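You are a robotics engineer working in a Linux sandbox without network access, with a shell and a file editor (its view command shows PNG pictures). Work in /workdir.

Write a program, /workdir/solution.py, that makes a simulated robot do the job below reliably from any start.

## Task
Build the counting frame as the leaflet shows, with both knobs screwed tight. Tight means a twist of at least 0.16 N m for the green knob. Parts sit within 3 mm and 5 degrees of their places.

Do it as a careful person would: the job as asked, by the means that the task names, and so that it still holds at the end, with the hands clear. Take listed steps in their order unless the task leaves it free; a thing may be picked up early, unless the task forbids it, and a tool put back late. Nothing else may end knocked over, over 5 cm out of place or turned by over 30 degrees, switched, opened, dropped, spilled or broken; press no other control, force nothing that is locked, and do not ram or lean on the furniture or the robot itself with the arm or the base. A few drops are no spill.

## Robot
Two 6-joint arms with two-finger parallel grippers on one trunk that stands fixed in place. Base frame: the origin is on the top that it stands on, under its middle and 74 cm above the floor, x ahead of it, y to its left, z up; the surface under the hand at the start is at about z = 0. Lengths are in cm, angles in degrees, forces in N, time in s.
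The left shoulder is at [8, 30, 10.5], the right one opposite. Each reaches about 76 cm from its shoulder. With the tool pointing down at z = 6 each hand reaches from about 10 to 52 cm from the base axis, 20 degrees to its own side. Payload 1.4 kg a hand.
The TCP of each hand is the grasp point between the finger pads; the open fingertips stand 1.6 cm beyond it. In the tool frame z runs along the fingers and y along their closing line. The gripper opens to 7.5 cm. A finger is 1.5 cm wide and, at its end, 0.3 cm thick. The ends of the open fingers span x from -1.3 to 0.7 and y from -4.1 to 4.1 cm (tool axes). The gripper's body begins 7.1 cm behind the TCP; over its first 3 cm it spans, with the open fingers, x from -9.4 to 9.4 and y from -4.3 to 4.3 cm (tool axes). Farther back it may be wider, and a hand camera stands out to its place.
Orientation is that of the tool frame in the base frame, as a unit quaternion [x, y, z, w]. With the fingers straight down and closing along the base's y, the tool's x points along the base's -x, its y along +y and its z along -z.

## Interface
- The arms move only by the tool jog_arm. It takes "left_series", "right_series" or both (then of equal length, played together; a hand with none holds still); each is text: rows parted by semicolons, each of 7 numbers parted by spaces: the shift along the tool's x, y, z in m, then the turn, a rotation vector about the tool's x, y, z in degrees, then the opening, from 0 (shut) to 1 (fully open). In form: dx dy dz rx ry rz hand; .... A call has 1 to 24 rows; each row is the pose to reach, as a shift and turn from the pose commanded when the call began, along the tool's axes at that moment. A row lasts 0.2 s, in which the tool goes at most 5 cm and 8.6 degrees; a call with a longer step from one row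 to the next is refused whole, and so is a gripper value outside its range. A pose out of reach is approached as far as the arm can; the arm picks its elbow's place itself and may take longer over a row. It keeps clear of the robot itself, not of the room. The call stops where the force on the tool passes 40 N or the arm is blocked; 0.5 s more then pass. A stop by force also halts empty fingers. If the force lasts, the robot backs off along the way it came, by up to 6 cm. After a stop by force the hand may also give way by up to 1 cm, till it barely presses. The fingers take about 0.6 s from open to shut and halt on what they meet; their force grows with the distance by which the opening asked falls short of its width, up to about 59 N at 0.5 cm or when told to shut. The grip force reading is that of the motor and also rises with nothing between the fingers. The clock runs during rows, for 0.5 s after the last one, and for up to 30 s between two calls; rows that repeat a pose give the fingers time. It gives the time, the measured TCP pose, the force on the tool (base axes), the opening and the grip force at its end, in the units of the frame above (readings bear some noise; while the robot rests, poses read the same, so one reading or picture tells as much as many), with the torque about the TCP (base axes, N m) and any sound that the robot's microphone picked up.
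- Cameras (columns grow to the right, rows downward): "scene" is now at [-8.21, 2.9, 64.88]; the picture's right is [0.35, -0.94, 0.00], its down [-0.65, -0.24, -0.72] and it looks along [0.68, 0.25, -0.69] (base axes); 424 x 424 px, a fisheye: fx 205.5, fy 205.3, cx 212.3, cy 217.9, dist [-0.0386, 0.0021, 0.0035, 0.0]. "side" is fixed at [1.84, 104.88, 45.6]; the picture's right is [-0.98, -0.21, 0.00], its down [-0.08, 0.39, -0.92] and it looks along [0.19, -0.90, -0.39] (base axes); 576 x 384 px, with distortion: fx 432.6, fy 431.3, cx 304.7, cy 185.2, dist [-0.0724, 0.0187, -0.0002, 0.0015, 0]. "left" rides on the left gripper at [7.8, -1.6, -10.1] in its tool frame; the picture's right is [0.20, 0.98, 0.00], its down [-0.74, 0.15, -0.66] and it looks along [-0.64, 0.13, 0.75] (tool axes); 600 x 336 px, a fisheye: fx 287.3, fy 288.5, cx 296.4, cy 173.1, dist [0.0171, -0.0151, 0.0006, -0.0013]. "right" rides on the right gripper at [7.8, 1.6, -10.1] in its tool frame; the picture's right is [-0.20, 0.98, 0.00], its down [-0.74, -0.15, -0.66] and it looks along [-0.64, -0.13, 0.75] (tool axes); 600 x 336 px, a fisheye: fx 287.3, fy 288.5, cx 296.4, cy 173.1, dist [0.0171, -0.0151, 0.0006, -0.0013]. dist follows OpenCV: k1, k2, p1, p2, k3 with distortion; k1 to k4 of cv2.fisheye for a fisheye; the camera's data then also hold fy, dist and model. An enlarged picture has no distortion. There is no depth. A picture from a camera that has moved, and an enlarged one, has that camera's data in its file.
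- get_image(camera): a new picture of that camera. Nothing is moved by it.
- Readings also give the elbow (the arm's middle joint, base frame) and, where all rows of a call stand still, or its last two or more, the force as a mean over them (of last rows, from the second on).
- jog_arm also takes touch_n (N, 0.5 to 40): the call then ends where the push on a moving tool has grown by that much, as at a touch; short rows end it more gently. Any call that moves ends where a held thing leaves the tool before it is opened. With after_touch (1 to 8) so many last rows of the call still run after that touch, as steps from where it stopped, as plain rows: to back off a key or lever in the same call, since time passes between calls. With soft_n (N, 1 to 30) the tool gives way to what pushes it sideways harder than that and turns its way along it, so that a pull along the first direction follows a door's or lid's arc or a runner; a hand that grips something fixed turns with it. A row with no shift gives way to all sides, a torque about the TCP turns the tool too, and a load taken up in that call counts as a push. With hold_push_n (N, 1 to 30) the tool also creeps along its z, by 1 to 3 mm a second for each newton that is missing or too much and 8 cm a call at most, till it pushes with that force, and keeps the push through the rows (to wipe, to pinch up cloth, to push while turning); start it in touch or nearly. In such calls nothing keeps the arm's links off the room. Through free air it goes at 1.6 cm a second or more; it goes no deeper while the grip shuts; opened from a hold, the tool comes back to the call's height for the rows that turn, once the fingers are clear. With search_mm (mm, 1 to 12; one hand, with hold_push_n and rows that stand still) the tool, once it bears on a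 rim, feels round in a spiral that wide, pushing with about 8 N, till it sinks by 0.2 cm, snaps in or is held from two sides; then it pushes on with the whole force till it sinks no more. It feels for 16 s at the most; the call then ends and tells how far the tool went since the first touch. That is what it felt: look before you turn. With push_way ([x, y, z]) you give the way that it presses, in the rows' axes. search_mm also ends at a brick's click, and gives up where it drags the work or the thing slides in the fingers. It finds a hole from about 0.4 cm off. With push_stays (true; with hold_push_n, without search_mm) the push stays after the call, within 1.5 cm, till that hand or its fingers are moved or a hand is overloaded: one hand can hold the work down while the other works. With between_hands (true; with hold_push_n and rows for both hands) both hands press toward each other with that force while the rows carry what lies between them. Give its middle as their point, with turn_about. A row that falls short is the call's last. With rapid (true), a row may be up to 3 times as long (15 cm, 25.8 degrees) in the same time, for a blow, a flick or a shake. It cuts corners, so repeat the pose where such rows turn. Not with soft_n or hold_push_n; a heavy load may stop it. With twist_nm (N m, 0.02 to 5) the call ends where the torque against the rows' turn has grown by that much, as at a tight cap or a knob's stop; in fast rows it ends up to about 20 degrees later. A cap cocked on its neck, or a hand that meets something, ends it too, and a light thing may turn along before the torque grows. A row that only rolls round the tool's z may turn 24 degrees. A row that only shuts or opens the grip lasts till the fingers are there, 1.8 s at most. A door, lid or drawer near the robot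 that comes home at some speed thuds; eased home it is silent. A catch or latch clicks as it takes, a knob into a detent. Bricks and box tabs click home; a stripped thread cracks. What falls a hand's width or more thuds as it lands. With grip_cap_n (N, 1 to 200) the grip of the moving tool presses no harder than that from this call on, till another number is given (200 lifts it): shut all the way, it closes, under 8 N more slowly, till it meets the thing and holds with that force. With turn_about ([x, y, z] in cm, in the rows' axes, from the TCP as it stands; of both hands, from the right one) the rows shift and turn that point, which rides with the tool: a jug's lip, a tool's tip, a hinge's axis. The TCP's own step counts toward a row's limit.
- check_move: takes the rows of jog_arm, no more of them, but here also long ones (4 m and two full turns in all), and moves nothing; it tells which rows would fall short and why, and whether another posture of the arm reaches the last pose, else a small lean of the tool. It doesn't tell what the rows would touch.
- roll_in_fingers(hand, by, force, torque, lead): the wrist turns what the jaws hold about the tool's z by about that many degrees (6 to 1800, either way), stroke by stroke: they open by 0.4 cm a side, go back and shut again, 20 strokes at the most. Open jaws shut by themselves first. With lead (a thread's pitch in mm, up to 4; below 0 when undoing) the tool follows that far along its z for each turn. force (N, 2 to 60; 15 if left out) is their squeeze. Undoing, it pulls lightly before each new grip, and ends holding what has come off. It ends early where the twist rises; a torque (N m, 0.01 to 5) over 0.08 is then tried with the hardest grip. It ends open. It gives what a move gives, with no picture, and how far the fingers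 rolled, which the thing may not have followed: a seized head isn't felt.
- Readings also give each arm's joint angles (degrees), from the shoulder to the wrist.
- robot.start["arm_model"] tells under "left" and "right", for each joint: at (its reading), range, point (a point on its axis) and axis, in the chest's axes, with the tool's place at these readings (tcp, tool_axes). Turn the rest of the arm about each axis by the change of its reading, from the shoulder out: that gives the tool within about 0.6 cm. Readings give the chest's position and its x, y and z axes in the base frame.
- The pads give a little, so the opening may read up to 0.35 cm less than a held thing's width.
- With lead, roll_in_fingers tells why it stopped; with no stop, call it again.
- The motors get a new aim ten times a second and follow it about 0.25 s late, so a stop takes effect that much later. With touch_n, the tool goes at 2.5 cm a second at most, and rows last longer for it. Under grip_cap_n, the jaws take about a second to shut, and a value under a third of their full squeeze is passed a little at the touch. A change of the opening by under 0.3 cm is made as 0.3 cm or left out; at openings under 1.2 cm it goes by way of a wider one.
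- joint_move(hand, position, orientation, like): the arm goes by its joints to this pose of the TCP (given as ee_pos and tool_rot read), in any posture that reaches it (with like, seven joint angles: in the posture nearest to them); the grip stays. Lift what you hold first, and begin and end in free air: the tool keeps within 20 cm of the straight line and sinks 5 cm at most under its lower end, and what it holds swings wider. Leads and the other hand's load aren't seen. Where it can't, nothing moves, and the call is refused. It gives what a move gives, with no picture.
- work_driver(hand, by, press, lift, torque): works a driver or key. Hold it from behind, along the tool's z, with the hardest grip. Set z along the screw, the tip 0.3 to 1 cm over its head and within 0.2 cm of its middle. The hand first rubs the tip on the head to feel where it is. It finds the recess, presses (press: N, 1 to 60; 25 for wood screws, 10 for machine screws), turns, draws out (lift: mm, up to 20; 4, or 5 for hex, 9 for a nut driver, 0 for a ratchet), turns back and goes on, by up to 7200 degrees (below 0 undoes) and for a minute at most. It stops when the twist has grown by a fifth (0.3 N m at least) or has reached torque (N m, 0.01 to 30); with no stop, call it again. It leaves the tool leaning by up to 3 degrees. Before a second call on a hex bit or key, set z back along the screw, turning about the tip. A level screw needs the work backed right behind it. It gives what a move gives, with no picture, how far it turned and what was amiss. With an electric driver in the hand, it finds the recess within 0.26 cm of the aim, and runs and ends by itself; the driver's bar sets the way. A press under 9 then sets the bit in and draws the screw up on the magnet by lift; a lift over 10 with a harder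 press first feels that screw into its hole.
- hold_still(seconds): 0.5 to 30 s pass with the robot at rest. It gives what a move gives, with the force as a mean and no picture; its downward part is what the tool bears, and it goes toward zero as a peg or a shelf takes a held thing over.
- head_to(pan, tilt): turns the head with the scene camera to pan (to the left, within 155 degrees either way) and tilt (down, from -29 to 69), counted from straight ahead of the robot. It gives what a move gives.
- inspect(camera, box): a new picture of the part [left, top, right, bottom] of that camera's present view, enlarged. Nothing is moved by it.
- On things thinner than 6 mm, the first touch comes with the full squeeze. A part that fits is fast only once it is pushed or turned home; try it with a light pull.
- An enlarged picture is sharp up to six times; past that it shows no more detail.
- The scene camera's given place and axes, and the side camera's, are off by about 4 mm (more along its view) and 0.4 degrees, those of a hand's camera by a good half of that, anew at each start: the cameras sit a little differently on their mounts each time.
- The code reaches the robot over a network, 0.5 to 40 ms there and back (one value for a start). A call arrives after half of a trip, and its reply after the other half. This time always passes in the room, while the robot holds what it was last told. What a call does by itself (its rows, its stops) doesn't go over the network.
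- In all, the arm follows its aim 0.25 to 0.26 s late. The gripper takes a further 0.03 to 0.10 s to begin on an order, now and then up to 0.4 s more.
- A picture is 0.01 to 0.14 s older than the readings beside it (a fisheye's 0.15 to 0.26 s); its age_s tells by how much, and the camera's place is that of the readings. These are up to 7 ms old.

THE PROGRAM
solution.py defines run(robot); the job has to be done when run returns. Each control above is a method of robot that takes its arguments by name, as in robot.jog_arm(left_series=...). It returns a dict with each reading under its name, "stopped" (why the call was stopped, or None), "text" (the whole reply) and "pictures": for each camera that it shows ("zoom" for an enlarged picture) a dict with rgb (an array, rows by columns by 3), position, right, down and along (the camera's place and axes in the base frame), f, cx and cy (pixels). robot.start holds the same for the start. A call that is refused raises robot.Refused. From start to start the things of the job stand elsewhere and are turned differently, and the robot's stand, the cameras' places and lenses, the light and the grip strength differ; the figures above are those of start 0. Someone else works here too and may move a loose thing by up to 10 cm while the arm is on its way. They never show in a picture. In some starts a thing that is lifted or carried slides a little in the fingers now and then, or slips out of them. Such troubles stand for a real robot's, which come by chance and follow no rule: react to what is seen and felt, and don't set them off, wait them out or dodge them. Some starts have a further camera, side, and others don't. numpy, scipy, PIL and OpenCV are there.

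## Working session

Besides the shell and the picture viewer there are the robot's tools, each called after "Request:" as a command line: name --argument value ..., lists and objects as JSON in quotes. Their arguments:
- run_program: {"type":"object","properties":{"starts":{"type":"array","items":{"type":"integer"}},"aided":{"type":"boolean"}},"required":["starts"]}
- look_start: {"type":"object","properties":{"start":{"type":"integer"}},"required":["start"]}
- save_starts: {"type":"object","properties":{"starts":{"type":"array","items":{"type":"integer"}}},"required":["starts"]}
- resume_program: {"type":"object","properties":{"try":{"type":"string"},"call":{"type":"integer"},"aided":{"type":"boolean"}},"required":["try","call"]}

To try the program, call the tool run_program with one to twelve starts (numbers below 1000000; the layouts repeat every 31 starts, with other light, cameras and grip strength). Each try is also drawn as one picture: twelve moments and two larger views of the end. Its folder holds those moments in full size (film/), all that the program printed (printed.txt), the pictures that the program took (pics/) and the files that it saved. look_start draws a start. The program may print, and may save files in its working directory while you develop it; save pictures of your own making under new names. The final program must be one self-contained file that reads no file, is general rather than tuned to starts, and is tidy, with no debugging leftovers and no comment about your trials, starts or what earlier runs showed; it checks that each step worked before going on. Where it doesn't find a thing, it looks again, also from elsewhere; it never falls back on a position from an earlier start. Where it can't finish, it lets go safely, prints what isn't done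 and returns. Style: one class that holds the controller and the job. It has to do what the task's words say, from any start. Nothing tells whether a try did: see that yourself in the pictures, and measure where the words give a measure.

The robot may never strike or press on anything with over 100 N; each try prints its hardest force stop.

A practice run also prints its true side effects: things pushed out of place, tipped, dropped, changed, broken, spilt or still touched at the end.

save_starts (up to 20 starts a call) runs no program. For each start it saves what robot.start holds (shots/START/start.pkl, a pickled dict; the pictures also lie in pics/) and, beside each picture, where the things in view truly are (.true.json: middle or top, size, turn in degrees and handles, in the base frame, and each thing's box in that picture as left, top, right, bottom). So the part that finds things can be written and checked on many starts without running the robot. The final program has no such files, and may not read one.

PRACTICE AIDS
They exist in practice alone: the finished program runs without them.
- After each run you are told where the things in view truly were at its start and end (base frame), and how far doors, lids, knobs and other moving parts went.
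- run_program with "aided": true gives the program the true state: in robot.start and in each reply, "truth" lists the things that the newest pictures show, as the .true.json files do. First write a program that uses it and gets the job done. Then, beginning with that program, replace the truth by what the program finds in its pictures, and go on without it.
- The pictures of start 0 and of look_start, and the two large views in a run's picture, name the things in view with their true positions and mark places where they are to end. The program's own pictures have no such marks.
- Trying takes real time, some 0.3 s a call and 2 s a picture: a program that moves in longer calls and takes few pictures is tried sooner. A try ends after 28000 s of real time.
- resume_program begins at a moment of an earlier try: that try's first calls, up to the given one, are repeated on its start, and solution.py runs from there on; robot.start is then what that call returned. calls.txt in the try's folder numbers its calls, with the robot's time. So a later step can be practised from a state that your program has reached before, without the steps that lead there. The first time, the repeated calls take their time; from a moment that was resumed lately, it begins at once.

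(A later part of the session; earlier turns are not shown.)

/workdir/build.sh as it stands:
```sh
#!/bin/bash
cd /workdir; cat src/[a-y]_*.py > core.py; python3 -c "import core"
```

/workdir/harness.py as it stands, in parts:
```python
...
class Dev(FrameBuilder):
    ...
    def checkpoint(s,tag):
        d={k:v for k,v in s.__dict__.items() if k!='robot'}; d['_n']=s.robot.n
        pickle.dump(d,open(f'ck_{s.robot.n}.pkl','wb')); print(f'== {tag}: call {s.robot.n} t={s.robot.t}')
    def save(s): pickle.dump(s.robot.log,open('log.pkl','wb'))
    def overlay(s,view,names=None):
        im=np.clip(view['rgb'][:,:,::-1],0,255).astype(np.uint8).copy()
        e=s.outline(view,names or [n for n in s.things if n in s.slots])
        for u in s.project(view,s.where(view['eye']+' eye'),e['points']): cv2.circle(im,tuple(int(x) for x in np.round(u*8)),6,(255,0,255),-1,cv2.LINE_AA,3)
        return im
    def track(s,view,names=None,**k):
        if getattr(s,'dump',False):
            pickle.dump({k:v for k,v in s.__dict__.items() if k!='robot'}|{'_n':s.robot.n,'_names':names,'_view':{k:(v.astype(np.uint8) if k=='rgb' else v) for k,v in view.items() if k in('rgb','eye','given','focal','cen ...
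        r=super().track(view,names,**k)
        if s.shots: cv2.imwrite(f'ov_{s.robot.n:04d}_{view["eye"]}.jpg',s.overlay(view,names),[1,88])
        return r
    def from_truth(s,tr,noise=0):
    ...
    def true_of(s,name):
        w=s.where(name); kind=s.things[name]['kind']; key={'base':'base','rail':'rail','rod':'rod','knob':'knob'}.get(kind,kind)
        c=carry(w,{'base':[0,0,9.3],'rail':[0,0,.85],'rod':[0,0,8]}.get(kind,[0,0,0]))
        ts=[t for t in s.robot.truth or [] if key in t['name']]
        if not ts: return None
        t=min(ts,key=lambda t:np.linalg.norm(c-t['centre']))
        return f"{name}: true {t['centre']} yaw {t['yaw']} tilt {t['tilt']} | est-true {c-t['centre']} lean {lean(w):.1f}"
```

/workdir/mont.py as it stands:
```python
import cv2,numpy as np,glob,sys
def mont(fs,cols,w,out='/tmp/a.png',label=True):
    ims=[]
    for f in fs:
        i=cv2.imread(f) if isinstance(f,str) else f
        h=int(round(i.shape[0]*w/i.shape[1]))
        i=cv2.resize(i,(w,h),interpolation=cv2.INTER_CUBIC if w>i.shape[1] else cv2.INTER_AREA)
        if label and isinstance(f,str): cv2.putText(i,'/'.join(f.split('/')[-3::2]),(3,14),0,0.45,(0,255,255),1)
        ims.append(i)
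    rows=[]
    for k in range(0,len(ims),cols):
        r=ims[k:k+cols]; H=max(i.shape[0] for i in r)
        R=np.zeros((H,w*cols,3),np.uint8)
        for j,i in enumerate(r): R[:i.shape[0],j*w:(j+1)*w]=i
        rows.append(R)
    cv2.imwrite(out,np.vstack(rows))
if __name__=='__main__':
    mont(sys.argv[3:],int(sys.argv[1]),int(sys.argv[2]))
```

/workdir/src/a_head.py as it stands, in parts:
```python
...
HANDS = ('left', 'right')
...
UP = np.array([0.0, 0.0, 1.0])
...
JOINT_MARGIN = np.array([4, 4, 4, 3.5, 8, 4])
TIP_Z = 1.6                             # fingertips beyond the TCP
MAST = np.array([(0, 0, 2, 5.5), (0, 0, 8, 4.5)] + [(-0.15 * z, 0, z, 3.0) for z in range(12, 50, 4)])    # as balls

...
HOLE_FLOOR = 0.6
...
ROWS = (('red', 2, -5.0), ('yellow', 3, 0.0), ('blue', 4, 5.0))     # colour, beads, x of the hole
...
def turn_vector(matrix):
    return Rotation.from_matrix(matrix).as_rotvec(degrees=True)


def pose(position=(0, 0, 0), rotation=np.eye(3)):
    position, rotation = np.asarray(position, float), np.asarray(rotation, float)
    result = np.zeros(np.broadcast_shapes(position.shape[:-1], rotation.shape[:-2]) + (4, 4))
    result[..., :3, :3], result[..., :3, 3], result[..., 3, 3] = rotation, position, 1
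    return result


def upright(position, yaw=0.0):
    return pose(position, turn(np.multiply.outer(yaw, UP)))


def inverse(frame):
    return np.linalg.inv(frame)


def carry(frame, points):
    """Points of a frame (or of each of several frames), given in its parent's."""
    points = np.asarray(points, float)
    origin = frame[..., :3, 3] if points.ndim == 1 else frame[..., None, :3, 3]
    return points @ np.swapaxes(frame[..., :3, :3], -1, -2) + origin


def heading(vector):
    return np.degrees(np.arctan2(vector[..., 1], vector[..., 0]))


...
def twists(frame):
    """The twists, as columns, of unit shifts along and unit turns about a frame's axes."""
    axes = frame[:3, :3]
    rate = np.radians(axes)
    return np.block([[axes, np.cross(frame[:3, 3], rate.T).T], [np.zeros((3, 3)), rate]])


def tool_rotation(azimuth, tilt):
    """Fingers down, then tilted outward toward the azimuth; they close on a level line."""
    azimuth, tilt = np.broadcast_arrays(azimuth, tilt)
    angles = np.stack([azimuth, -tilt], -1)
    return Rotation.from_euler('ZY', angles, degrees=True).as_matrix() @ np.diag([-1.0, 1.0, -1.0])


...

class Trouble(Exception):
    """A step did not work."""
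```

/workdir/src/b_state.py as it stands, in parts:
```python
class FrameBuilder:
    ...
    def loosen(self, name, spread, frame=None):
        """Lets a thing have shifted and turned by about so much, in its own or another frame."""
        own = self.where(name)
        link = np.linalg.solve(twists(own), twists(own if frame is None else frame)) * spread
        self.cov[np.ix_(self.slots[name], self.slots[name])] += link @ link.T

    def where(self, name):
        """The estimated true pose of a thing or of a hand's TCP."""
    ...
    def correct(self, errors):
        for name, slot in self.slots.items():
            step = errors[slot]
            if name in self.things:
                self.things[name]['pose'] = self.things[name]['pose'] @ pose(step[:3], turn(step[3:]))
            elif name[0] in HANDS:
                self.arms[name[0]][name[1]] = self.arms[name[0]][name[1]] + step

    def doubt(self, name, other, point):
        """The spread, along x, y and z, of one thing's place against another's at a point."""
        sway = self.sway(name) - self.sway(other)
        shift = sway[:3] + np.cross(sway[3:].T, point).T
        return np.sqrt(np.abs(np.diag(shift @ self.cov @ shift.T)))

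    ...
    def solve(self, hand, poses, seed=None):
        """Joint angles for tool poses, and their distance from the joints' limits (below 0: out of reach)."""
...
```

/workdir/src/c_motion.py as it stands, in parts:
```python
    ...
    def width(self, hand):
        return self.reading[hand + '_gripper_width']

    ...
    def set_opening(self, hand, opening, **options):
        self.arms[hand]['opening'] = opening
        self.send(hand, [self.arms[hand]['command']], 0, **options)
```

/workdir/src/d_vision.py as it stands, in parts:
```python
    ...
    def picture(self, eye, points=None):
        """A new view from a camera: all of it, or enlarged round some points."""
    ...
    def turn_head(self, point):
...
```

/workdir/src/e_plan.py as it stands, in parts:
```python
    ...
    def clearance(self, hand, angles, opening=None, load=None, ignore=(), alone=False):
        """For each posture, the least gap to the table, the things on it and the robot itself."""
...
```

```bash
cd /workdir; python3 - <<'E'
import re
p='src/b_state.py'; s=open(p).read()
s=s.replace('''    def doubt(self, name, other, point):''','''    def attach(self, name, parent):
        """From now on a thing moves with another."""
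        own = self.where(name)
        link = np.eye(len(self.cov))
        link[self.slots[name]] = np.linalg.solve(twists(own), self.sway(name) - self.sway(parent))
        self.cov = link @ self.cov @ link.T
        self.things[name].update(parent=parent, pose=inverse(self.where(parent)) @ own)

    def pin(self, name, point, other, place, spread):
        """Tells the filter that a point of a thing lies at a place of another, along the axes given a spread."""
        frame, point = self.where(other), carry(self.where(name), point)
        known = np.isfinite(spread)
        sway = self.sway(name) - self.sway(other)
        rates = (frame[:3, :3].T @ (sway[:3] + np.cross(sway[3:].T, point).T))[known]
        gain = self.cov @ rates.T @ np.linalg.inv(rates @ self.cov @ rates.T + np.diag(np.square(spread)[known]))
        self.correct(gain @ (place - carry(inverse(frame), point))[known])
        self.cov -= gain @ rates @ self.cov

    def doubt(self, name, other, point):''')
open(p,'w').write(s)
p='src/a_head.py'; s=open(p).read()
s=s.replace('''TIP_Z = 1.6                             # fingertips beyond the TCP
''','''SEAT = np.array([-0.25, 0.0, 0.9])      # where on the pads a part is held, in the tool's frame
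FREE = np.inf
''')
s=s.replace('''

class Trouble(Exception):''','''
# How each kind of part is handled: its width in the fingers, the opening to come with, how far it is
# lifted, and the grips to choose from, as (height on the part, tilt of the tool).
BALL_GRIPS = [(0, tilt) for tilt in (14, 20, 27, 35, 43)]
HANDLING = {
    'rod': dict(width=1.0, opening=3.0, lift=3.0, grips=[(14, 14), (12.5, 8), (12.5, 14), (12.5, 20), (11, 26), (14, 26)]),
    'rail': dict(width=3.2, opening=5.2, lift=3.0, grips=[(1.3, tilt) for tilt in (14, 20, 27, 35, 43, 50)]),
    'knob': dict(width=2.75, opening=4.6, lift=3.0, grips=BALL_GRIPS),
    **{colour: dict(width=3.0, opening=4.6, lift=3.5, grips=BALL_GRIPS) for colour, _, _ in ROWS},
}


class Trouble(Exception):''')
open(p,'w').write(s)
E
cat > src/f_handle.py <<'E'
    # ---- Choosing grips ------------------------------------------------------------------

    @staticmethod
    def grips(kind):
        """The tool poses, in a part's frame, with which it may be held."""
        heights, tilts = np.array(HANDLING[kind]['grips'], float).T
        return pose(np.outer(heights, UP), tool_rotation(0, tilts)) @ pose(-SEAT)

    def rate(self, hand, poses, opening, ignore):
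        """The cost of each row of tool poses, by reach, room and ease. Infinite where it cannot be done."""
        shoulder = self.arms[hand]['points'][0]
        offset = poses[:, 0, :3, 3] - shoulder
        roll = (heading(poses[:, 0, :3, 1]) - 90 - heading(offset) + 180) % 360 - 180
        costs = np.where((np.abs(roll) < 125) & (np.linalg.norm(offset, axis=1) < 70), (roll / 70) ** 2, np.inf)
        margins, gaps = np.full(len(poses), 99.0), np.full(len(poses), 99.0)
        for column in range(poses.shape[1]):
            open_ = np.flatnonzero(np.isfinite(costs))
            if not len(open_):
                return costs
            angles, margin = self.solve(hand, poses[open_, column])
            margins[open_] = np.minimum(margins[open_], margin)
            gaps[open_] = np.minimum(gaps[open_], self.clearance(hand, angles, opening, None, ignore, alone=True))
            costs[(margins < 0) | (gaps < 0.1)] = np.inf
        return costs + 2 * np.exp(-np.maximum(margins, 0) / 4) + 4 * np.exp(-np.maximum(gaps, 0) / 0.5)

    def holds(self, hand, name, frame, lift):
        """For each grip, the best tool pose that holds a part at a pose and lifts it from there, and its cost."""
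        kind = self.things[name]['kind']
        spins = upright([0, 0, 0], np.arange(0.0, 360, 180 if kind == 'rail' else 15))
        tools = frame @ spins @ self.grips(kind)[:, None]
        rows = np.stack([tools, pose(lift * UP) @ tools, tools @ pose([0, 0, -3])], 2)
        costs = self.rate(hand, rows.reshape(-1, 3, 4, 4), HANDLING[kind]['opening'], (name, 'table', 'tray'))
        costs = costs.reshape(tools.shape[:2])
        return tools[np.arange(len(tools)), costs.argmin(1)], costs.min(1)

    def plan(self, name, goal, lift):
        """The cheapest way for one hand to take a part to a pose: cost, hand, and the tool's pose at both ends."""
        best = (np.inf, None, None, None)
        kind = self.things[name]['kind']
        for hand in HANDS:
            takes, take_costs = self.holds(hand, name, self.where(name), HANDLING[kind]['lift'])
            if np.isfinite(take_costs.min()):
                puts, put_costs = self.holds(hand, name, goal, lift)
                costs = take_costs + put_costs + (np.array(HANDLING[kind]['grips'])[:, 1] / 35) ** 2
                i = costs.argmin()
                if costs[i] < best[0]:
                    best = (costs[i], hand, takes[i], puts[i])
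        return best

    # ---- Handling ------------------------------------------------------------------------

    def park(self, hand):
        outward = -105 if hand == 'left' else 105
        posture = np.array([outward, -15, 80, 75, 90, 0.0])
        if np.abs(self.arms[hand]['angles'] - posture).max() > 10:
            self.travel(hand, posture)

    def look(self, hand, points=None):
        """Updates the filter from a hand's camera: from its whole view, or from an enlarged part."""
        names = [name for name in self.things if name in self.slots] + [hand + ' finger+', hand + ' finger-']
        return self.track(self.picture(hand, points), names)

    def take(self, hand, name, tool):
        """Grips a part with the tool at a pose, and lifts it."""
        arm, kind = self.arms[hand], self.things[name]['kind']
        handling = HANDLING[kind]
        self.park(HANDS[hand == 'left'])
        arm['opening'] = handling['opening']
        before = self.where(name)
        spot = carry(inverse(before) @ tool, SEAT)

        def aim(back=0.0):
            return pose(carry(self.where(name), spot), tool[:3, :3]) @ pose(-SEAT - back * UP)

        self.travel(hand, aim(5))
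        self.look(hand)
        self.glide(hand, aim(2.5))
        self.look(hand)
        self.glide(hand, aim(), 0.5)
        self.settle(hand, aim())
        self.look(hand)
        self.settle(hand, aim())
        self.set_opening(hand, 0)
        self.grasped(hand, name)
        self.glide(hand, pose(handling['lift'] * UP) @ self.where(hand), 0.5)
        self.look(hand)

    def grasped(self, hand, name):
        """Enters in the filter that the fingers have shut on a part and centred it."""
        self.arms[hand]['held'] = name
        self.attach(name, hand)
        seat = self.where(hand) @ pose(SEAT)
        spot = carry(inverse(self.where(name)), seat[:3, 3]) * [0, 0, 1]
        self.loosen(name, [0.03, 0.5, 0.03, 2, 0.5, 2], seat)
        kind = self.things[name]['kind']
        for offset in {'rod': ([0, 0, 0], [0, 0, -10]), 'rail': ([-10, 0, 0], [10, 0, 0], [0, 0, -5])}.get(kind, ([0, 0, 0],)):
            self.pin(name, spot + offset, hand, [0, 0, 0], [FREE, 0.03 + 0.01 * np.linalg.norm(offset), FREE])

    def tool_for(self, hand, goal):
        """The tool pose that gives the held part a pose."""
        return goal @ inverse(self.things[self.arms[hand]['held']]['pose'])

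    def spun(self, name, goal, tool):
        """A goal for a held round part, turned about its z so that the tool heads as planned."""
        hand = self.things[name]['parent']
        spin = heading(tool[:3, 1]) - heading(self.tool_for(hand, goal)[:3, 1])
        return goal @ upright([0, 0, 0], spin)

    def release(self, hand, parent):
        name = self.arms[hand]['held']
        self.attach(name, parent)
        self.arms[hand]['held'] = None
        self.set_opening(hand, HANDLING[self.things[name]['kind']]['opening'])

E
./build.sh
cat > solution.py <<'E'
import sys; sys.path.insert(0,'/workdir')
from harness import *
class T(Dev):
    def look(s,hand,points=None):
        T0=s.where(hand); n=getattr(s,'focus',None); P0=inverse(T0)@s.where(n)
        sup=super().look(hand,points); P1=inverse(s.where(hand))@s.where(n)
        print(f'  [{s.robot.n}] look',hand,'rel change',P1[:3,3]-P0[:3,3],'bias',s.arms[hand]['bias'],'eye',s.things[hand+' eye']['pose'][:3,3],{k:(round(a,2),b) for k,(a,b) in sup.items() if k in(n,'base') or 'finger' in k})
        return sup
    def err(s,hand,goal):
        w=s.where(hand); return f'{w[:3,3]-goal[:3,3]} rot {turn_vector(w[:3,:3]@goal[:3,:3].T)}'
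    def settle(s,hand,goal,**k):
        n=s.robot.n; e=s.err(hand,goal); super().settle(hand,goal,**k); print(f'  [{s.robot.n}] settle',s.robot.n-n,e,'->',s.err(hand,goal))
    def glide(s,hand,goal,*a,**k):
        r=super().glide(hand,goal,*a,**k); print(f'  [{s.robot.n}] glide',s.err(hand,goal),'F',s.reading[hand+'_wrist_force']); return r
    def travel(s,hand,goal):
        t=time.time(); super().travel(hand,goal); print(f'  [{s.robot.n}] travel',hand,s.err(hand,goal) if np.ndim(goal)==2 else '',s.arms[hand]['angles'],round(time.time()-t,1))
def run(robot):
    d=T(robot); d.from_truth(robot.start['truth'])
    for h in HANDS:
        d.focus='base'; d.look(h)
    for i,(c,n,x) in enumerate(ROWS):
        name=d.focus=f'rod {i+1}'
        seat=lambda up=0: d.where('base')@pose([x,0,HOLE_FLOOR+up])
        t=time.time(); cost,h,tk,pt=d.plan(name,seat(),3.0); print('plan',cost,h,tk[:3,3],tk[:3,2],pt[:3,3],pt[:3,2],time.time()-t)
        d.take(h,name,tk); print('width',d.width(h),d.true_of(name))
        goal=lambda up: d.tool_for(h,d.spun(name,seat(up),pt))
        d.travel(h,goal(3.0)); d.look(h); d.glide(h,goal(2.5)); d.settle(h,goal(2.5)); d.look(h)
        d.look(h,[carry(seat(),[0,0,z]) for z in (1,6)]); d.settle(h,goal(2.5)); print(d.true_of(name))
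        d.turn_head(seat()[:3,3]); v=d.picture('scene',carry(seat(),[[5,5,2],[-5,-5,2]])); cv2.imwrite(f'sc_{d.robot.n}.jpg',d.overlay(v))
        for up in (1.8,1.2,0.6,0,-0.5):
            d.glide(h,goal(up),0.3)
        d.look(h); print(d.true_of(name))
        d.release(h,'base'); d.glide(h,d.where(h)@pose([0,0,-3])); d.loosen(name,[.1,.1,.2,1,1,0]); d.look(h); print(d.true_of(name))
        d.checkpoint(name)
    d.save()
E
```

```text
(no output)
```

Request:
run_program --starts '[0]' --aided true

```text
start 0: the program ran to its end; ended at 153 s after 139 calls; force stops 0; side effects: none; picture: runs/009_start0/film.png
truly, at the start (base frame, cm): counting frame base middle [20.0, -1.2, 9.3], turned 74.0 degrees; wooden rod middle [36.1, 1.7, 8.5], turned -99.0 degrees; wooden rod middle [35.4, -2.8, 8.5], turned -99.0 degrees; wooden rod middle [34.8, -7.2, 8.5], turned -99.0 degrees; red wooden bead middle [24.2, 50.7, 1.8], turned -105.0 degrees; red wooden bead middle [16.4, 46.1, 1.8], turned -105.0 degrees; yellow wooden bead middle [19.7, 58.5, 1.8], turned -105.0 degrees; yellow wooden bead middle [28.8, 42.9, 1.8], turned -105.0 degrees; yellow wooden bead middle [25.9, 56.9, 1.8], turned -105.0 degrees; blue wooden bead middle [18.1, 52.3, 1.8], turned -105.0 degrees; blue wooden bead middle [22.6, 44.5, 1.8], turned -105.0 degrees; blue wooden bead middle [32.1, 55.2, 1.8], turned -105.0 degrees; blue wooden bead middle [30.4, 49.0, 1.8], turned -105.0 degrees; top rail middle [37.8, 20.9, 0.9], turned -75.0 degrees; green knob middle [16.0, 20.3, 1.2], turned 100.0 degrees; green knob middle [37.0, -17.0, 1.2], turned 162.0 degrees
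truly, at the end (base frame, cm): counting frame base middle [20.0, -1.2, 9.3], turned 74.0 degrees; wooden rod middle [29.1, -6.5, 0.5], turned 25.0 degrees; wooden rod middle [20.0, -1.2, 8.7], turned -115.0 degrees; wooden rod middle [21.4, 3.6, 8.7], turned -85.0 degrees; red wooden bead middle [24.2, 50.7, 1.8], turned -105.0 degrees; red wooden bead middle [16.4, 46.1, 1.8], turned -105.0 degrees; yellow wooden bead middle [19.7, 58.5, 1.8], turned -105.0 degrees; yellow wooden bead middle [28.8, 42.9, 1.8], turned -105.0 degrees; yellow wooden bead middle [25.9, 56.9, 1.8], turned -105.0 degrees; blue wooden bead middle [18.1, 52.3, 1.8], turned -105.0 degrees; blue wooden bead middle [22.6, 44.5, 1.8], turned -105.0 degrees; blue wooden bead middle [32.1, 55.2, 1.8], turned -105.0 degrees; blue wooden bead middle [30.4, 49.0, 1.8], turned -105.0 degrees; top rail middle [37.8, 20.9, 0.9], turned -75.0 degrees; green knob middle [16.0, 20.3, 1.2], turned 100.0 degrees; green knob middle [37.0, -17.0, 1.2], turned 162.0 degrees
  0.11] F [-4.4, -4.1, -5.2]
  [111] look right rel change [0.05 0.14 0.01] bias [-0.8   1.   -0.14  1.81 -0.82 -1.17] eye [ 7.79  1.81 -9.84] {'right finger-': (0.29, 51), 'base': (0.58, 69), 'rod 3': (0.74, 52), 'right finger+': (0.2, 76)}
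width 0.87 rod 3: true [34.7, -7.4, 11.8] yaw -99.0 tilt 1 | est-true [-0.   -0.17 -0.01] lean 1.0
  [112] travel right [-0.43  0.14  0.07] rot [ 0.22  0.53 -0.08] [67.32 10.18 81.24 64.98 93.51  8.72] 2.3
  [113] look right rel change [-0.03 -0.    0.02] bias [-0.8   1.1  -0.14  2.06 -0.52 -1.29] eye [ 7.8   1.81 -9.83] {'right finger-': (0.28, 52), 'base': (0.42, 73), 'rod 3': (0.32, 52), 'right finger+': (0.24, 78)}
  [114] glide [ 0.1  -0.07 -0.02] rot [-0.24  0.22  0.07] F [1.4, 4.3, 3.9]
  [119] settle 5 [ 0.1  -0.07 -0.02] rot [-0.24  0.22  0.07] -> [-0.1  -0.05 -0.02] rot [-0.15  0.36  0.11]
  [120] look right rel change [-0.01  0.   -0.  ] bias [-0.75  1.13 -0.13  2.11 -0.41 -1.24] eye [ 7.81  1.8  -9.83] {'right finger-': (0.29, 52), 'base': (0.42, 75), 'rod 3': (0.31, 52), 'right finger+': (0.23, 78)}
  [121] look right rel change [-0.04  0.    0.01] bias [-0.75  1.12 -0.11  2.1  -0.42 -1.23] eye [ 7.81  1.8  -9.83] {'base': (0.25, 154), 'rod 3': (0.27, 179)}
  [126] settle 5 [-0.14 -0.15 -0.13] rot [-0.41  0.25  0.08] -> [0.09 0.02 0.05] rot [ 0.17  0.04 -0.23]
rod 3: true [21.4, 3.5, 11.1] yaw -85.0 tilt 0 | est-true [ 0.04 -0.04  0.05] lean 0.2
  [131] glide [-0.11  0.21  0.23] rot [0.3  0.13 0.32] F [2.0, 3.6, 3.4]
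  [132] glide [0.12 0.2  0.02] rot [ 0.24 -0.   -0.37] F [1.5, 3.3, 3.5]
  [133] glide [-0.    0.36 -0.03] rot [ 0.35 -0.01  0.14] F [1.9, 4.3, 3.8]
  [134] glide [0.13 0.21 0.42] rot [ 0.58 -0.16 -0.07] F [0.8, 4.8, 6.3]
  [135] glide [-0.09  0.25  0.93] rot [ 1.01 -0.34  0.33] F [1.5, 3.7, 7.1]
  [136] look right rel change [-0.01  0.   -0.01] bias [-0.75  1.1   0.03  2.11 -0.39 -1.18] eye [ 7.81  1.8  -9.83] {'right finger-': (0.34, 52), 'base': (0.42, 77), 'rod 3': (0.28, 44), 'right finger+': (0.23, 78)}
rod 3: true [21.4, 3.5, 8.7] yaw -85.0 tilt 1 | est-true [-0.16  0.    0.1 ] lean 0.6
  [138] glide [ 0.1   0.12 -0.43] rot [-0.72  0.43 -0.2 ] F [0.5, -1.2, -3.4]
  [139] look right rel change [-0.28 -0.02 -0.12] bias [-0.73  1.17  0.06  2.13 -0.39 -1.17] eye [ 7.82  1.79 -9.82] {'right finger-': (0.34, 76), 'base': (0.35, 82), 'rod 3': (0.38, 68), 'right finger+': (0.3, 79)}
rod 3: true [21.4, 3.6, 8.7] yaw -85.0 tilt 0 | est-true [-0.22 -0.14  0.02] lean 0.9
== rod 3: call 139 t=153.0
```

```bash
cd /workdir; cut -c1-260 runs/009_start0/printed.txt | head -90; ls runs/009_start0
```

```text
  [1] look left rel change [1.1  1.8  2.46] bias [-2.06  0.13 -0.65  2.1  -2.82  1.74] eye [  7.94  -1.4  -10.25] {'left finger-': (0.29, 82), 'left finger+': (0.37, 76)}
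  [2] look right rel change [-0.65 -0.31  0.79] bias [-0.01 -0.25  0.03  1.   -0.61 -0.02] eye [ 7.77  1.88 -9.86] {'right finger-': (0.41, 78), 'right finger+': (0.41, 86)}
plan 0.7690710579737673 left [35.66  2.14 15.2 ] [ 0.31 -0.31 -0.9 ] [18.47 -5.41 15.3 ] [ 0.11 -0.43 -0.9 ] 0.32805538177490234
  [4] travel right  [104.87 -14.89  80.07  74.11  90.55   0.25] 3.0
  [5] travel left [ 0.43 -0.47  0.22] rot [-0.49 -0.57 -0.2 ] [45.08 13.19 74.57 63.94 91.94 -3.73] 1.1
  [6] look left rel change [-0.91 -0.62  0.08] bias [-2.36  0.1  -0.42  2.41 -2.84  1.44] eye [  7.96  -1.39 -10.24] {'left finger-': (0.3, 63), 'rod 1': (0.5, 54), 'base': (0.45, 4), 'left finger+': (0.3, 73)}
  [7] glide [-0.06  0.04  0.51] rot [-0.62 -0.6  -0.12] F [-0.1, 0.8, 3.3]
  [8] look left rel change [-0.98 -0.06 -0.04] bias [-2.5   0.12 -0.29  2.93 -2.88  1.69] eye [  7.97  -1.38 -10.22] {'left finger-': (0.29, 63), 'rod 1': (0.56, 64), 'left finger+': (0.33, 73)}
  [9] glide [0.09 0.04 0.66] rot [-0.78 -0.91 -0.13] F [0.4, 1.6, 2.2]
  [14] settle 5 [0.09 0.04 0.66] rot [-0.78 -0.91 -0.13] -> [ 0.15  0.08 -0.11] rot [ 0.32 -0.01  0.03]
  [15] look left rel change [-0.36  0.31 -0.3 ] bias [-2.22  0.5  -0.55  3.22 -2.66  1.88] eye [  7.97  -1.37 -10.21] {'left finger-': (0.31, 62), 'rod 1': (0.63, 79), 'left finger+': (0.34, 73)}
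  [20] settle 5 [-0.06 -0.13 -0.53] rot [ 0.99  0.45 -0.23] -> [ 0.06 -0.06  0.05] rot [-0.32 -0.09 -0.01]
  [22] glide [-0.1   0.14  0.53] rot [-0.61 -0.58 -0.14] F [-5.9, 4.4, -4.9]
  [23] look left rel change [-0.04 -0.07  0.04] bias [-2.26  0.55 -0.57  3.34 -2.63  1.85] eye [  7.98  -1.37 -10.21] {'left finger-': (0.2, 72), 'rod 1': (0.6, 51), 'left finger+': (0.22, 61)}
width 0.87 rod 1: true [35.9, 1.9, 11.9] yaw -99.0 tilt 1 | est-true [ 0.17 -0.15  0.  ] lean 0.7
  [24] travel left [-0.3   0.38 -0.04] rot [ 1.17  0.6  -0.25] [72.77  8.76 82.41 60.33 90.19 -7.12] 2.2
  [25] look left rel change [-0.04  0.01  0.02] bias [-2.02 -0.02  0.77  2.79 -2.04  2.05] eye [  7.98  -1.36 -10.2 ] {'left finger-': (0.17, 73), 'rod 1': (0.39, 51), 'base': (0.54, 96), 'left finger+': (0.34, 61)}
  [26] glide [ 0.12  0.05 -0.02] rot [-0.28  0.06  0.18] F [-1.6, 4.1, -4.1]
  [31] settle 5 [ 0.12  0.05 -0.02] rot [-0.28  0.06  0.18] -> [-0.13 -0.03  0.05] rot [-0.15  0.21 -0.18]
  [32] look left rel change [-0.    0.    0.01] bias [-1.94 -0.05  0.87  2.78 -1.89  2.07] eye [  7.98  -1.36 -10.19] {'left finger-': (0.17, 73), 'base': (0.6, 81), 'rod 1': (0.43, 51), 'left finger+': (0.36, 61)}
  [33] look left rel change [-0.13  0.08  0.07] bias [-1.94 -0.04  0.87  2.79 -1.91  2.08] eye [  7.98  -1.36 -10.19] {'rod 1': (0.11, 187), 'base': (0.63, 192)}
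  [38] settle 5 [-0.2   0.09 -0.15] rot [-0.02 -0.31 -0.24] -> [-0.01 -0.04  0.15] rot [-0.24 -0.08 -0.09]
rod 1: true [18.3, -5.9, 11.6] yaw -130.0 tilt 0 | est-true [ 0.22 -0.36 -0.35] lean 0.3
  [43] glide [-0.04  0.01  0.2 ] rot [0.07 0.03 0.14] F [0.3, -4.0, 5.8]
  [44] glide [-0.11  0.13  0.91] rot [-0.87 -0.25  0.01] F [0.3, -1.5, 7.0]
  [45] glide [-0.13  0.17  1.5 ] rot [-1.41 -0.34 -0.04] F [-1.8, -1.7, 10.7]
  [46] glide [-0.14  0.31  2.14] rot [-2.18 -0.8   0.04] F [-1.5, 0.2, 13.7]
  [47] glide [-0.07 -0.18  2.65] rot [-3.85 -0.99 -0.15] F [-0.9, -0.2, 14.7]
  [48] look left rel change [ 0.   -0.   -0.01] bias [-1.91 -0.01  1.02  2.88 -1.84  2.12] eye [  7.99  -1.36 -10.19] {'left finger-': (0.17, 73), 'base': (0.66, 86), 'rod 1': (0.38, 50), 'left finger+': (0.34, 61)}
rod 1: true [18.3, -5.8, 10.8] yaw -130.0 tilt 0 | est-true [ 0.03 -0.51 -0.54] lean 2.7
  [50] glide [ 0.07 -0.18 -0.45] rot [0.51 0.3  0.04] F [-1.4, -0.5, -2.3]
  [51] look left rel change [-0.48  0.09 -0.41] bias [-1.89  0.07  1.15  2.83 -1.81  2.12] eye [  7.99  -1.35 -10.18] {'left finger-': (0.33, 61), 'base': (0.69, 101), 'rod 1': (0.01, 77), 'left finger+': (0.4, 73)}
rod 1: true [29.2, -6.5, 0.5] yaw 25.0 tilt 90 | est-true [-10.85   0.2    9.75] lean 2.8
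== rod 1: call 51 t=57.9
plan 0.854048937186495 left [35.22 -2.46 15.2 ] [ 0.22 -0.38 -0.9 ] [19.82 -0.81 15.3 ] [ 0.1  -0.43 -0.9 ] 0.25145983695983887
  [52] travel left [0.02 0.22 1.22] rot [-1.6  -1.1   0.16] [ 47.85  18.78  63.25  66.57  85.28 -14.44] 1.2
  [53] look left rel change [-0.27  0.23 -0.04] bias [-1.83  0.11  1.13  2.91 -1.75  2.2 ] eye [  7.99  -1.35 -10.18] {'left finger-': (0.31, 62), 'rod 2': (0.54, 46), 'base': (0.69, 13), 'left finger+': (0.4, 73)}
  [54] glide [-0.11  0.11  0.64] rot [-0.84 -0.82  0.02] F [0.2, 0.9, 2.7]
  [55] look left rel change [-0.24 -0.26  0.06] bias [-1.91  0.1   1.14  2.95 -1.77  2.16] eye [  7.99  -1.35 -10.17] {'left finger-': (0.32, 62), 'rod 2': (0.53, 59), 'base': (0.8, 22), 'left finger+': (0.38, 73)}
  [56] glide [0.02 0.14 0.71] rot [-0.94 -1.01  0.34] F [0.7, 0.7, 2.1]
  [61] settle 5 [0.02 0.14 0.71] rot [-0.94 -1.01  0.34] -> [ 0.13  0.05 -0.06] rot [-0.02 -0.02  0.38]
  [62] look left rel change [-0.04  0.16 -0.19] bias [-1.86  0.17  1.09  2.98 -1.75  2.21] eye [  8.    -1.35 -10.17] {'left finger-': (0.29, 62), 'rod 2': (0.59, 77), 'base': (0.66, 14), 'left finger+': (0.39, 73)}
  [66] settle 4 [ 0.08 -0.11 -0.25] rot [0.1  0.13 0.28] -> [-0.01  0.03  0.02] rot [-0.09 -0.04  0.05]
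  [68] glide [-0.11  0.21  0.59] rot [-0.53 -0.42 -0.03] F [-6.4, 6.2, -6.0]
  [69] look left rel change [0.06 0.07 0.01] bias [-1.85  0.18  1.06  3.   -1.73  2.24] eye [  8.    -1.35 -10.17] {'left finger-': (0.21, 74), 'rod 2': (0.52, 51), 'base': (0.81, 13), 'left finger+': (0.27, 61)}
width 0.87 rod 2: true [35.3, -2.6, 12.1] yaw -99.0 tilt 1 | est-true [ 0.2  -0.28  0.04] lean 0.8
  [70] travel left [ 0.16 -0.03 -0.3 ] rot [0.54 0.19 0.41] [ 66.39   1.79  89.74  59.27  86.4  -12.51] 1.8
  [71] look left rel change [ 0.03 -0.02 -0.02] bias [-1.82  0.43  0.85  3.24 -1.6   2.21] eye [  8.    -1.35 -10.17] {'left finger-': (0.19, 73), 'rod 2': (0.38, 51), 'base': (0.69, 107), 'left finger+': (0.36, 61)}
  [72] glide [ 0.06  0.03 -0.17] rot [0.51 0.07 0.06] F [1.8, -3.0, 3.4]
  [77] settle 5 [ 0.06  0.03 -0.17] rot [0.51 0.07 0.06] -> [-0.05 -0.05  0.13] rot [-0.23  0.25  0.04]
  [78] look left rel change [-0.   -0.01 -0.02] bias [-1.82  0.46  0.84  3.27 -1.55  2.2 ] eye [  8.    -1.34 -10.17] {'left finger-': (0.21, 73), 'rod 2': (0.39, 51), 'base': (0.72, 102), 'left finger+': (0.35, 61)}
  [79] look left rel change [ 0.05  0.01 -0.04] bias [-1.83  0.59  0.67  3.38 -1.58  2.18] eye [  8.    -1.34 -10.17] {'rod 2': (0.23, 189), 'base': (0.76, 91)}
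  [80] settle 1 [-0.05  0.09  0.  ] rot [ 0.45  0.4  -0.01] -> [-0.02 -0.01  0.02] rot [0.08 0.13 0.03]
rod 2: true [19.9, -1.1, 11.1] yaw -115.0 tilt 1 | est-true [ 0.08 -0.35  0.02] lean 0.2
  [82] glide [ 0.08 -0.11 -0.19] rot [ 0.18 -0.19 -0.12] F [2.2, -3.9, 3.4]
  [83] glide [ 0.15 -0.12 -0.19] rot [0.19 0.06 0.31] F [1.3, -3.8, 3.1]
  [84] glide [ 0.03 -0.26 -0.25] rot [ 0.13 -0.11 -0.25] F [2.3, -4.2, 3.1]
  [85] glide [ 0.12 -0.07  0.26] rot [-0.33 -0.22  0.23] F [0.5, -3.6, 5.6]
  [86] glide [-0.11 -0.09  0.77] rot [-0.82 -0.51 -0.17] F [2.7, -3.9, 8.2]
  [87] look left rel change [-0.01  0.   -0.02] bias [-1.87  0.64  0.65  3.42 -1.58  2.16] eye [  8.    -1.34 -10.16] {'left finger-': (0.21, 73), 'rod 2': (0.31, 50), 'base': (0.68, 140), 'left finger+': (0.37, 61)}
rod 2: true [20.0, -1.1, 8.7] yaw -115.0 tilt 1 | est-true [ 0.04 -0.32  0.02] lean 0.6
  [89] glide [ 0.05 -0.08 -0.39] rot [0.35 0.43 0.04] F [-1.4, -0.7, -3.0]
  [90] look left rel change [-0.11  0.16 -0.09] bias [-1.85  0.64  0.68  3.41 -1.59  2.14] eye [  8.    -1.34 -10.16] {'left finger-': (0.28, 62), 'rod 2': (0.43, 66), 'base': (0.71, 117), 'left finger+': (0.42, 73)}
rod 2: true [20.0, -1.2, 8.7] yaw -115.0 tilt 0 | est-true [ 0.   -0.21 -0.03] lean 0.5
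== rod 2: call 90 t=96.2
plan 0.5411557004310994 right [34.44 -7.85 13.76] [ 0.24  0.25 -0.94] [21.17  2.9  13.86] [ 0.18  0.29 -0.94] 0.24852752685546875
  [92] travel left  [-103.11  -15.44   78.98   71.56   91.36   -1.64] 3.7
  [93] travel right [ 0.03 -0.34  0.3 ] rot [-0.   -0.47 -0.26] [36.92  7.57 82.06 68.77 88.31 -8.28] 1.5
  [94] look right rel change [-1.    1.   -0.51] bias [-0.72  0.87 -0.29  1.71 -1.03 -1.15] eye [ 7.77  1.85 -9.86] {'right finger-': (0.33, 76), 'base': (0.45, 72), 'rod 3': (0.62, 50), 'right finger+': (0.29, 76)}
  [95] glide [-0.01  0.14  0.41] rot [ 0.23 -0.38 -0.18] F [0.9, -0.6, 2.4]
  [96] look right rel change [-0.41  0.42 -0.09] bias [-0.85  0.85 -0.13  1.75 -0.96 -1.27] eye [ 7.78  1.83 -9.84] {'right finger-': (0.34, 76), 'base': (0.5, 76), 'rod 3': (0.63, 65), 'right finger+': (0.27, 76)}
  [97] glide [0.02 0.17 0.47] rot [ 0.45 -0.37 -0.23] F [1.3, 0.0, 2.7]
  [102] settle 5 [0.02 0.17 0.47] rot [ 0.45 -0.37 -0.23] -> [ 0.04  0.   -0.01] rot [-0.03  0.37 -0.14]
  [103] look right rel change [-0.15 -0.13 -0.16] bias [-0.73  0.97 -0.13  1.75 -0.88 -1.24] eye [ 7.78  1.82 -9.84] {'right finger-': (0.3, 76), 'base': (0.52, 83), 'rod 3': (0.64, 80), 'right finger+': (0.28, 77)}
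  [108] settle 5 [-0.07  0.1  -0.2 ] rot [-0.33  0.58  0.17] -> [0.06 0.19 0.26] rot [ 0.64 -0.55  0.32]
  [110] glide [-0.05 -0.07  0.38] rot [ 0.52 -0.62  0.11] F [-4.4, -4.1, -5.2]
  [111] look right rel change [0.05 0.14 0.01] bias [-0.8   1.   -0.14  1.81 -0.82 -1.17] eye [ 7.79  1.81 -9.84] {'right finger-': (0.29, 51), 'base': (0.58, 69), 'rod 3': (0.74, 52), 'right finger+': (0.2, 76)}
width 0.87 rod 3: true [34.7, -7.4, 11.8] yaw -99.0 tilt 1 | est-true [-0.   -0.17 -0.01] lean 1.0
  [112] travel right [-0.43  0.14  0.07] rot [ 0.22  0.53 -0.08] [67.32 10.18 81.24 64.98 93.51  8.72] 2.3
  [113] look right rel change [-0.03 -0.    0.02] bias [-0.8   1.1  -0.14  2.06 -0.52 -1.29] eye [ 7.8   1.81 -9.83] {'right finger-': (0.28, 52), 'base': (0.42, 73), 'rod 3': (0.32, 52), 'right finger+': (0.24, 78)}
  [114] glide [ 0.1  -0.07 -0.02] rot [-0.24  0.22  0.07] F [1.4, 4.3, 3.9]
  [119] settle 5 [ 0.1  -0.07 -0.02] rot [-0.24  0.22  0.07] -> [-0.1  -0.05 -0.02] rot [-0.15  0.36  0.11]
  [120] look right rel change [-0.01  0.   -0.  ] bias [-0.75  1.13 -0.13  2.11 -0.41 -1.24] eye [ 7.81  1.8  -9.83] {'right finger-': (0.29, 52), 'base': (0.42, 75), 'rod 3': (0.31, 52), 'right finger+': (0.23, 78)}
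  [121] look right rel change [-0.04  0.    0.01] bias [-0.75  1.12 -0.11  2.1  -0.42 -1.23] eye [ 7.81  1.8  -9.83] {'base': (0.25, 154), 'rod 3': (0.27, 179)}
  [126] settle 5 [-0.14 -0.15 -0.13] rot [-0.41  0.25  0.08] -> [0.09 0.02 0.05] rot [ 0.17  0.04 -0.23]
rod 3: true [21.4, 3.5, 11.1] yaw -85.0 tilt 0 | est-true [ 0.04 -0.04  0.05] lean 0.2
  [131] glide [-0.11  0.21  0.23] rot [0.3  0.13 0.32] F [2.0, 3.6, 3.4]
  [132] glide [0.12 0.2  0.02] rot [ 0.24 -0.   -0.37] F [1.5, 3.3, 3.5]
  [133] glide [-0.    0.36 -0.03] rot [ 0.35 -0.01  0.14] F [1.9, 4.3, 3.8]
  [134] glide [0.13 0.21 0.42] rot [ 0.58 -0.16 -0.07] F [0.8, 4.8, 6.3]
calls.txt
ck_139.pkl
ck_51.pkl
ck_90.pkl
film
film.png
log.pkl
ov_0001_left.jpg
ov_0002_right.jpg
ov_0006_left.jpg
ov_0008_left.jpg
ov_0015_left.jpg
ov_0023_left.jpg
ov_0025_left.jpg
ov_0032_left.jpg
ov_0033_left.jpg
ov_0048_left.jpg
ov_0051_left.jpg
ov_0053_left.jpg
ov_0055_left.jpg
ov_0062_left.jpg
ov_0069_left.jpg
ov_0071_left.jpg
ov_0078_left.jpg
ov_0079_left.jpg
ov_0087_left.jpg
ov_0090_left.jpg
ov_0094_right.jpg
ov_0096_right.jpg
ov_0103_right.jpg
ov_0111_right.jpg
ov_0113_right.jpg
ov_0120_right.jpg
ov_0121_right.jpg
ov_0136_right.jpg
ov_0139_right.jpg
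pics
printed.txt
sc_130.jpg
sc_42.jpg
sc_81.jpg
solution.py
```

View /workdir/runs/009_start0/film.png

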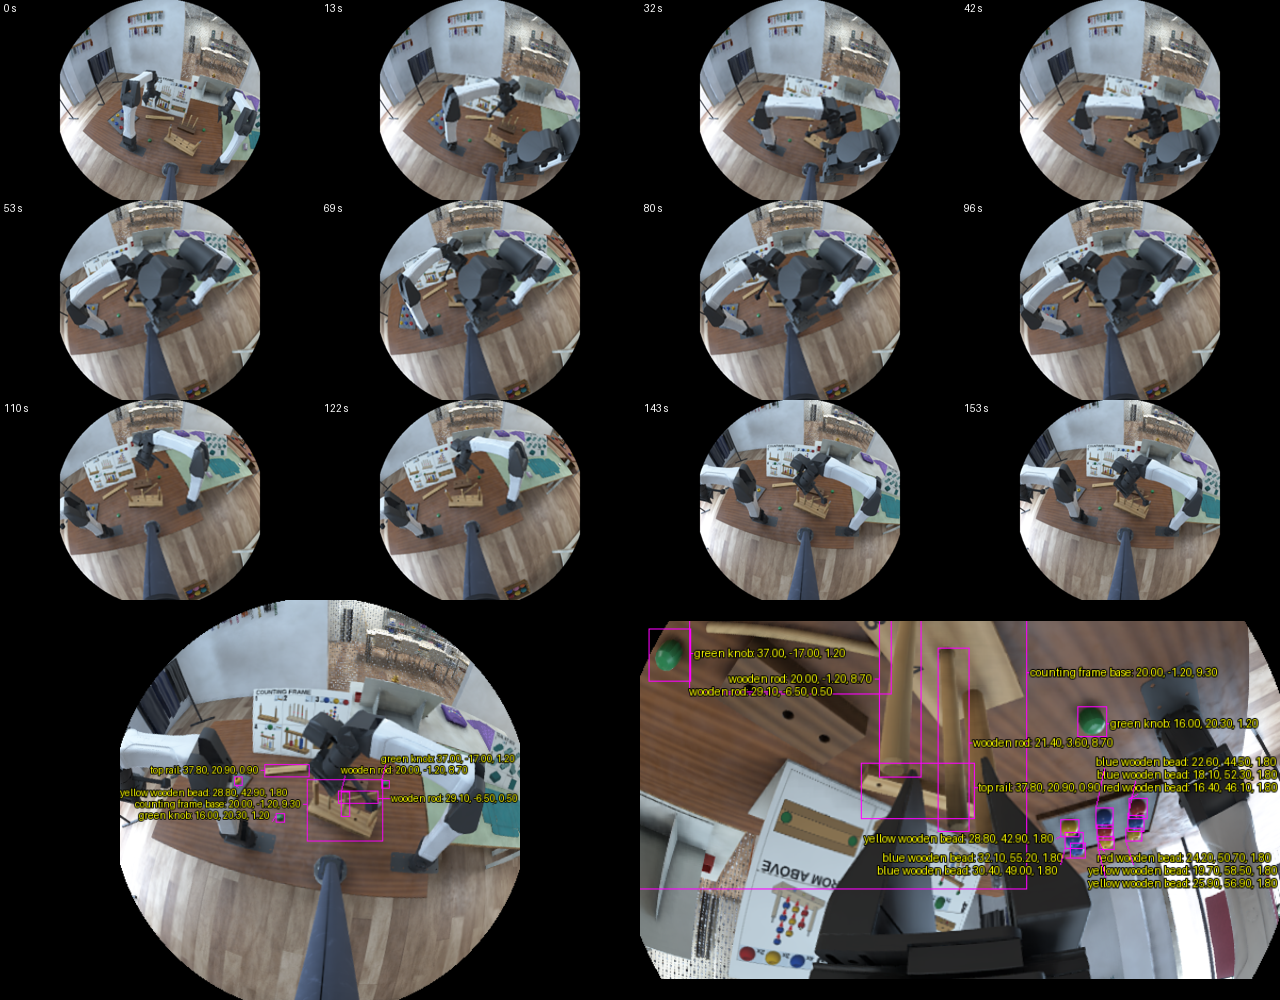

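```bash
cd /workdir; r=runs/009_start0; python3 mont.py 2 750 $r/ov_0001* $r/ov_0006* $r/ov_0015* $r/ov_0023* $r/ov_0032* $r/ov_0048* $r/ov_0033* $r/ov_0121*
```

```text
(no output)
```

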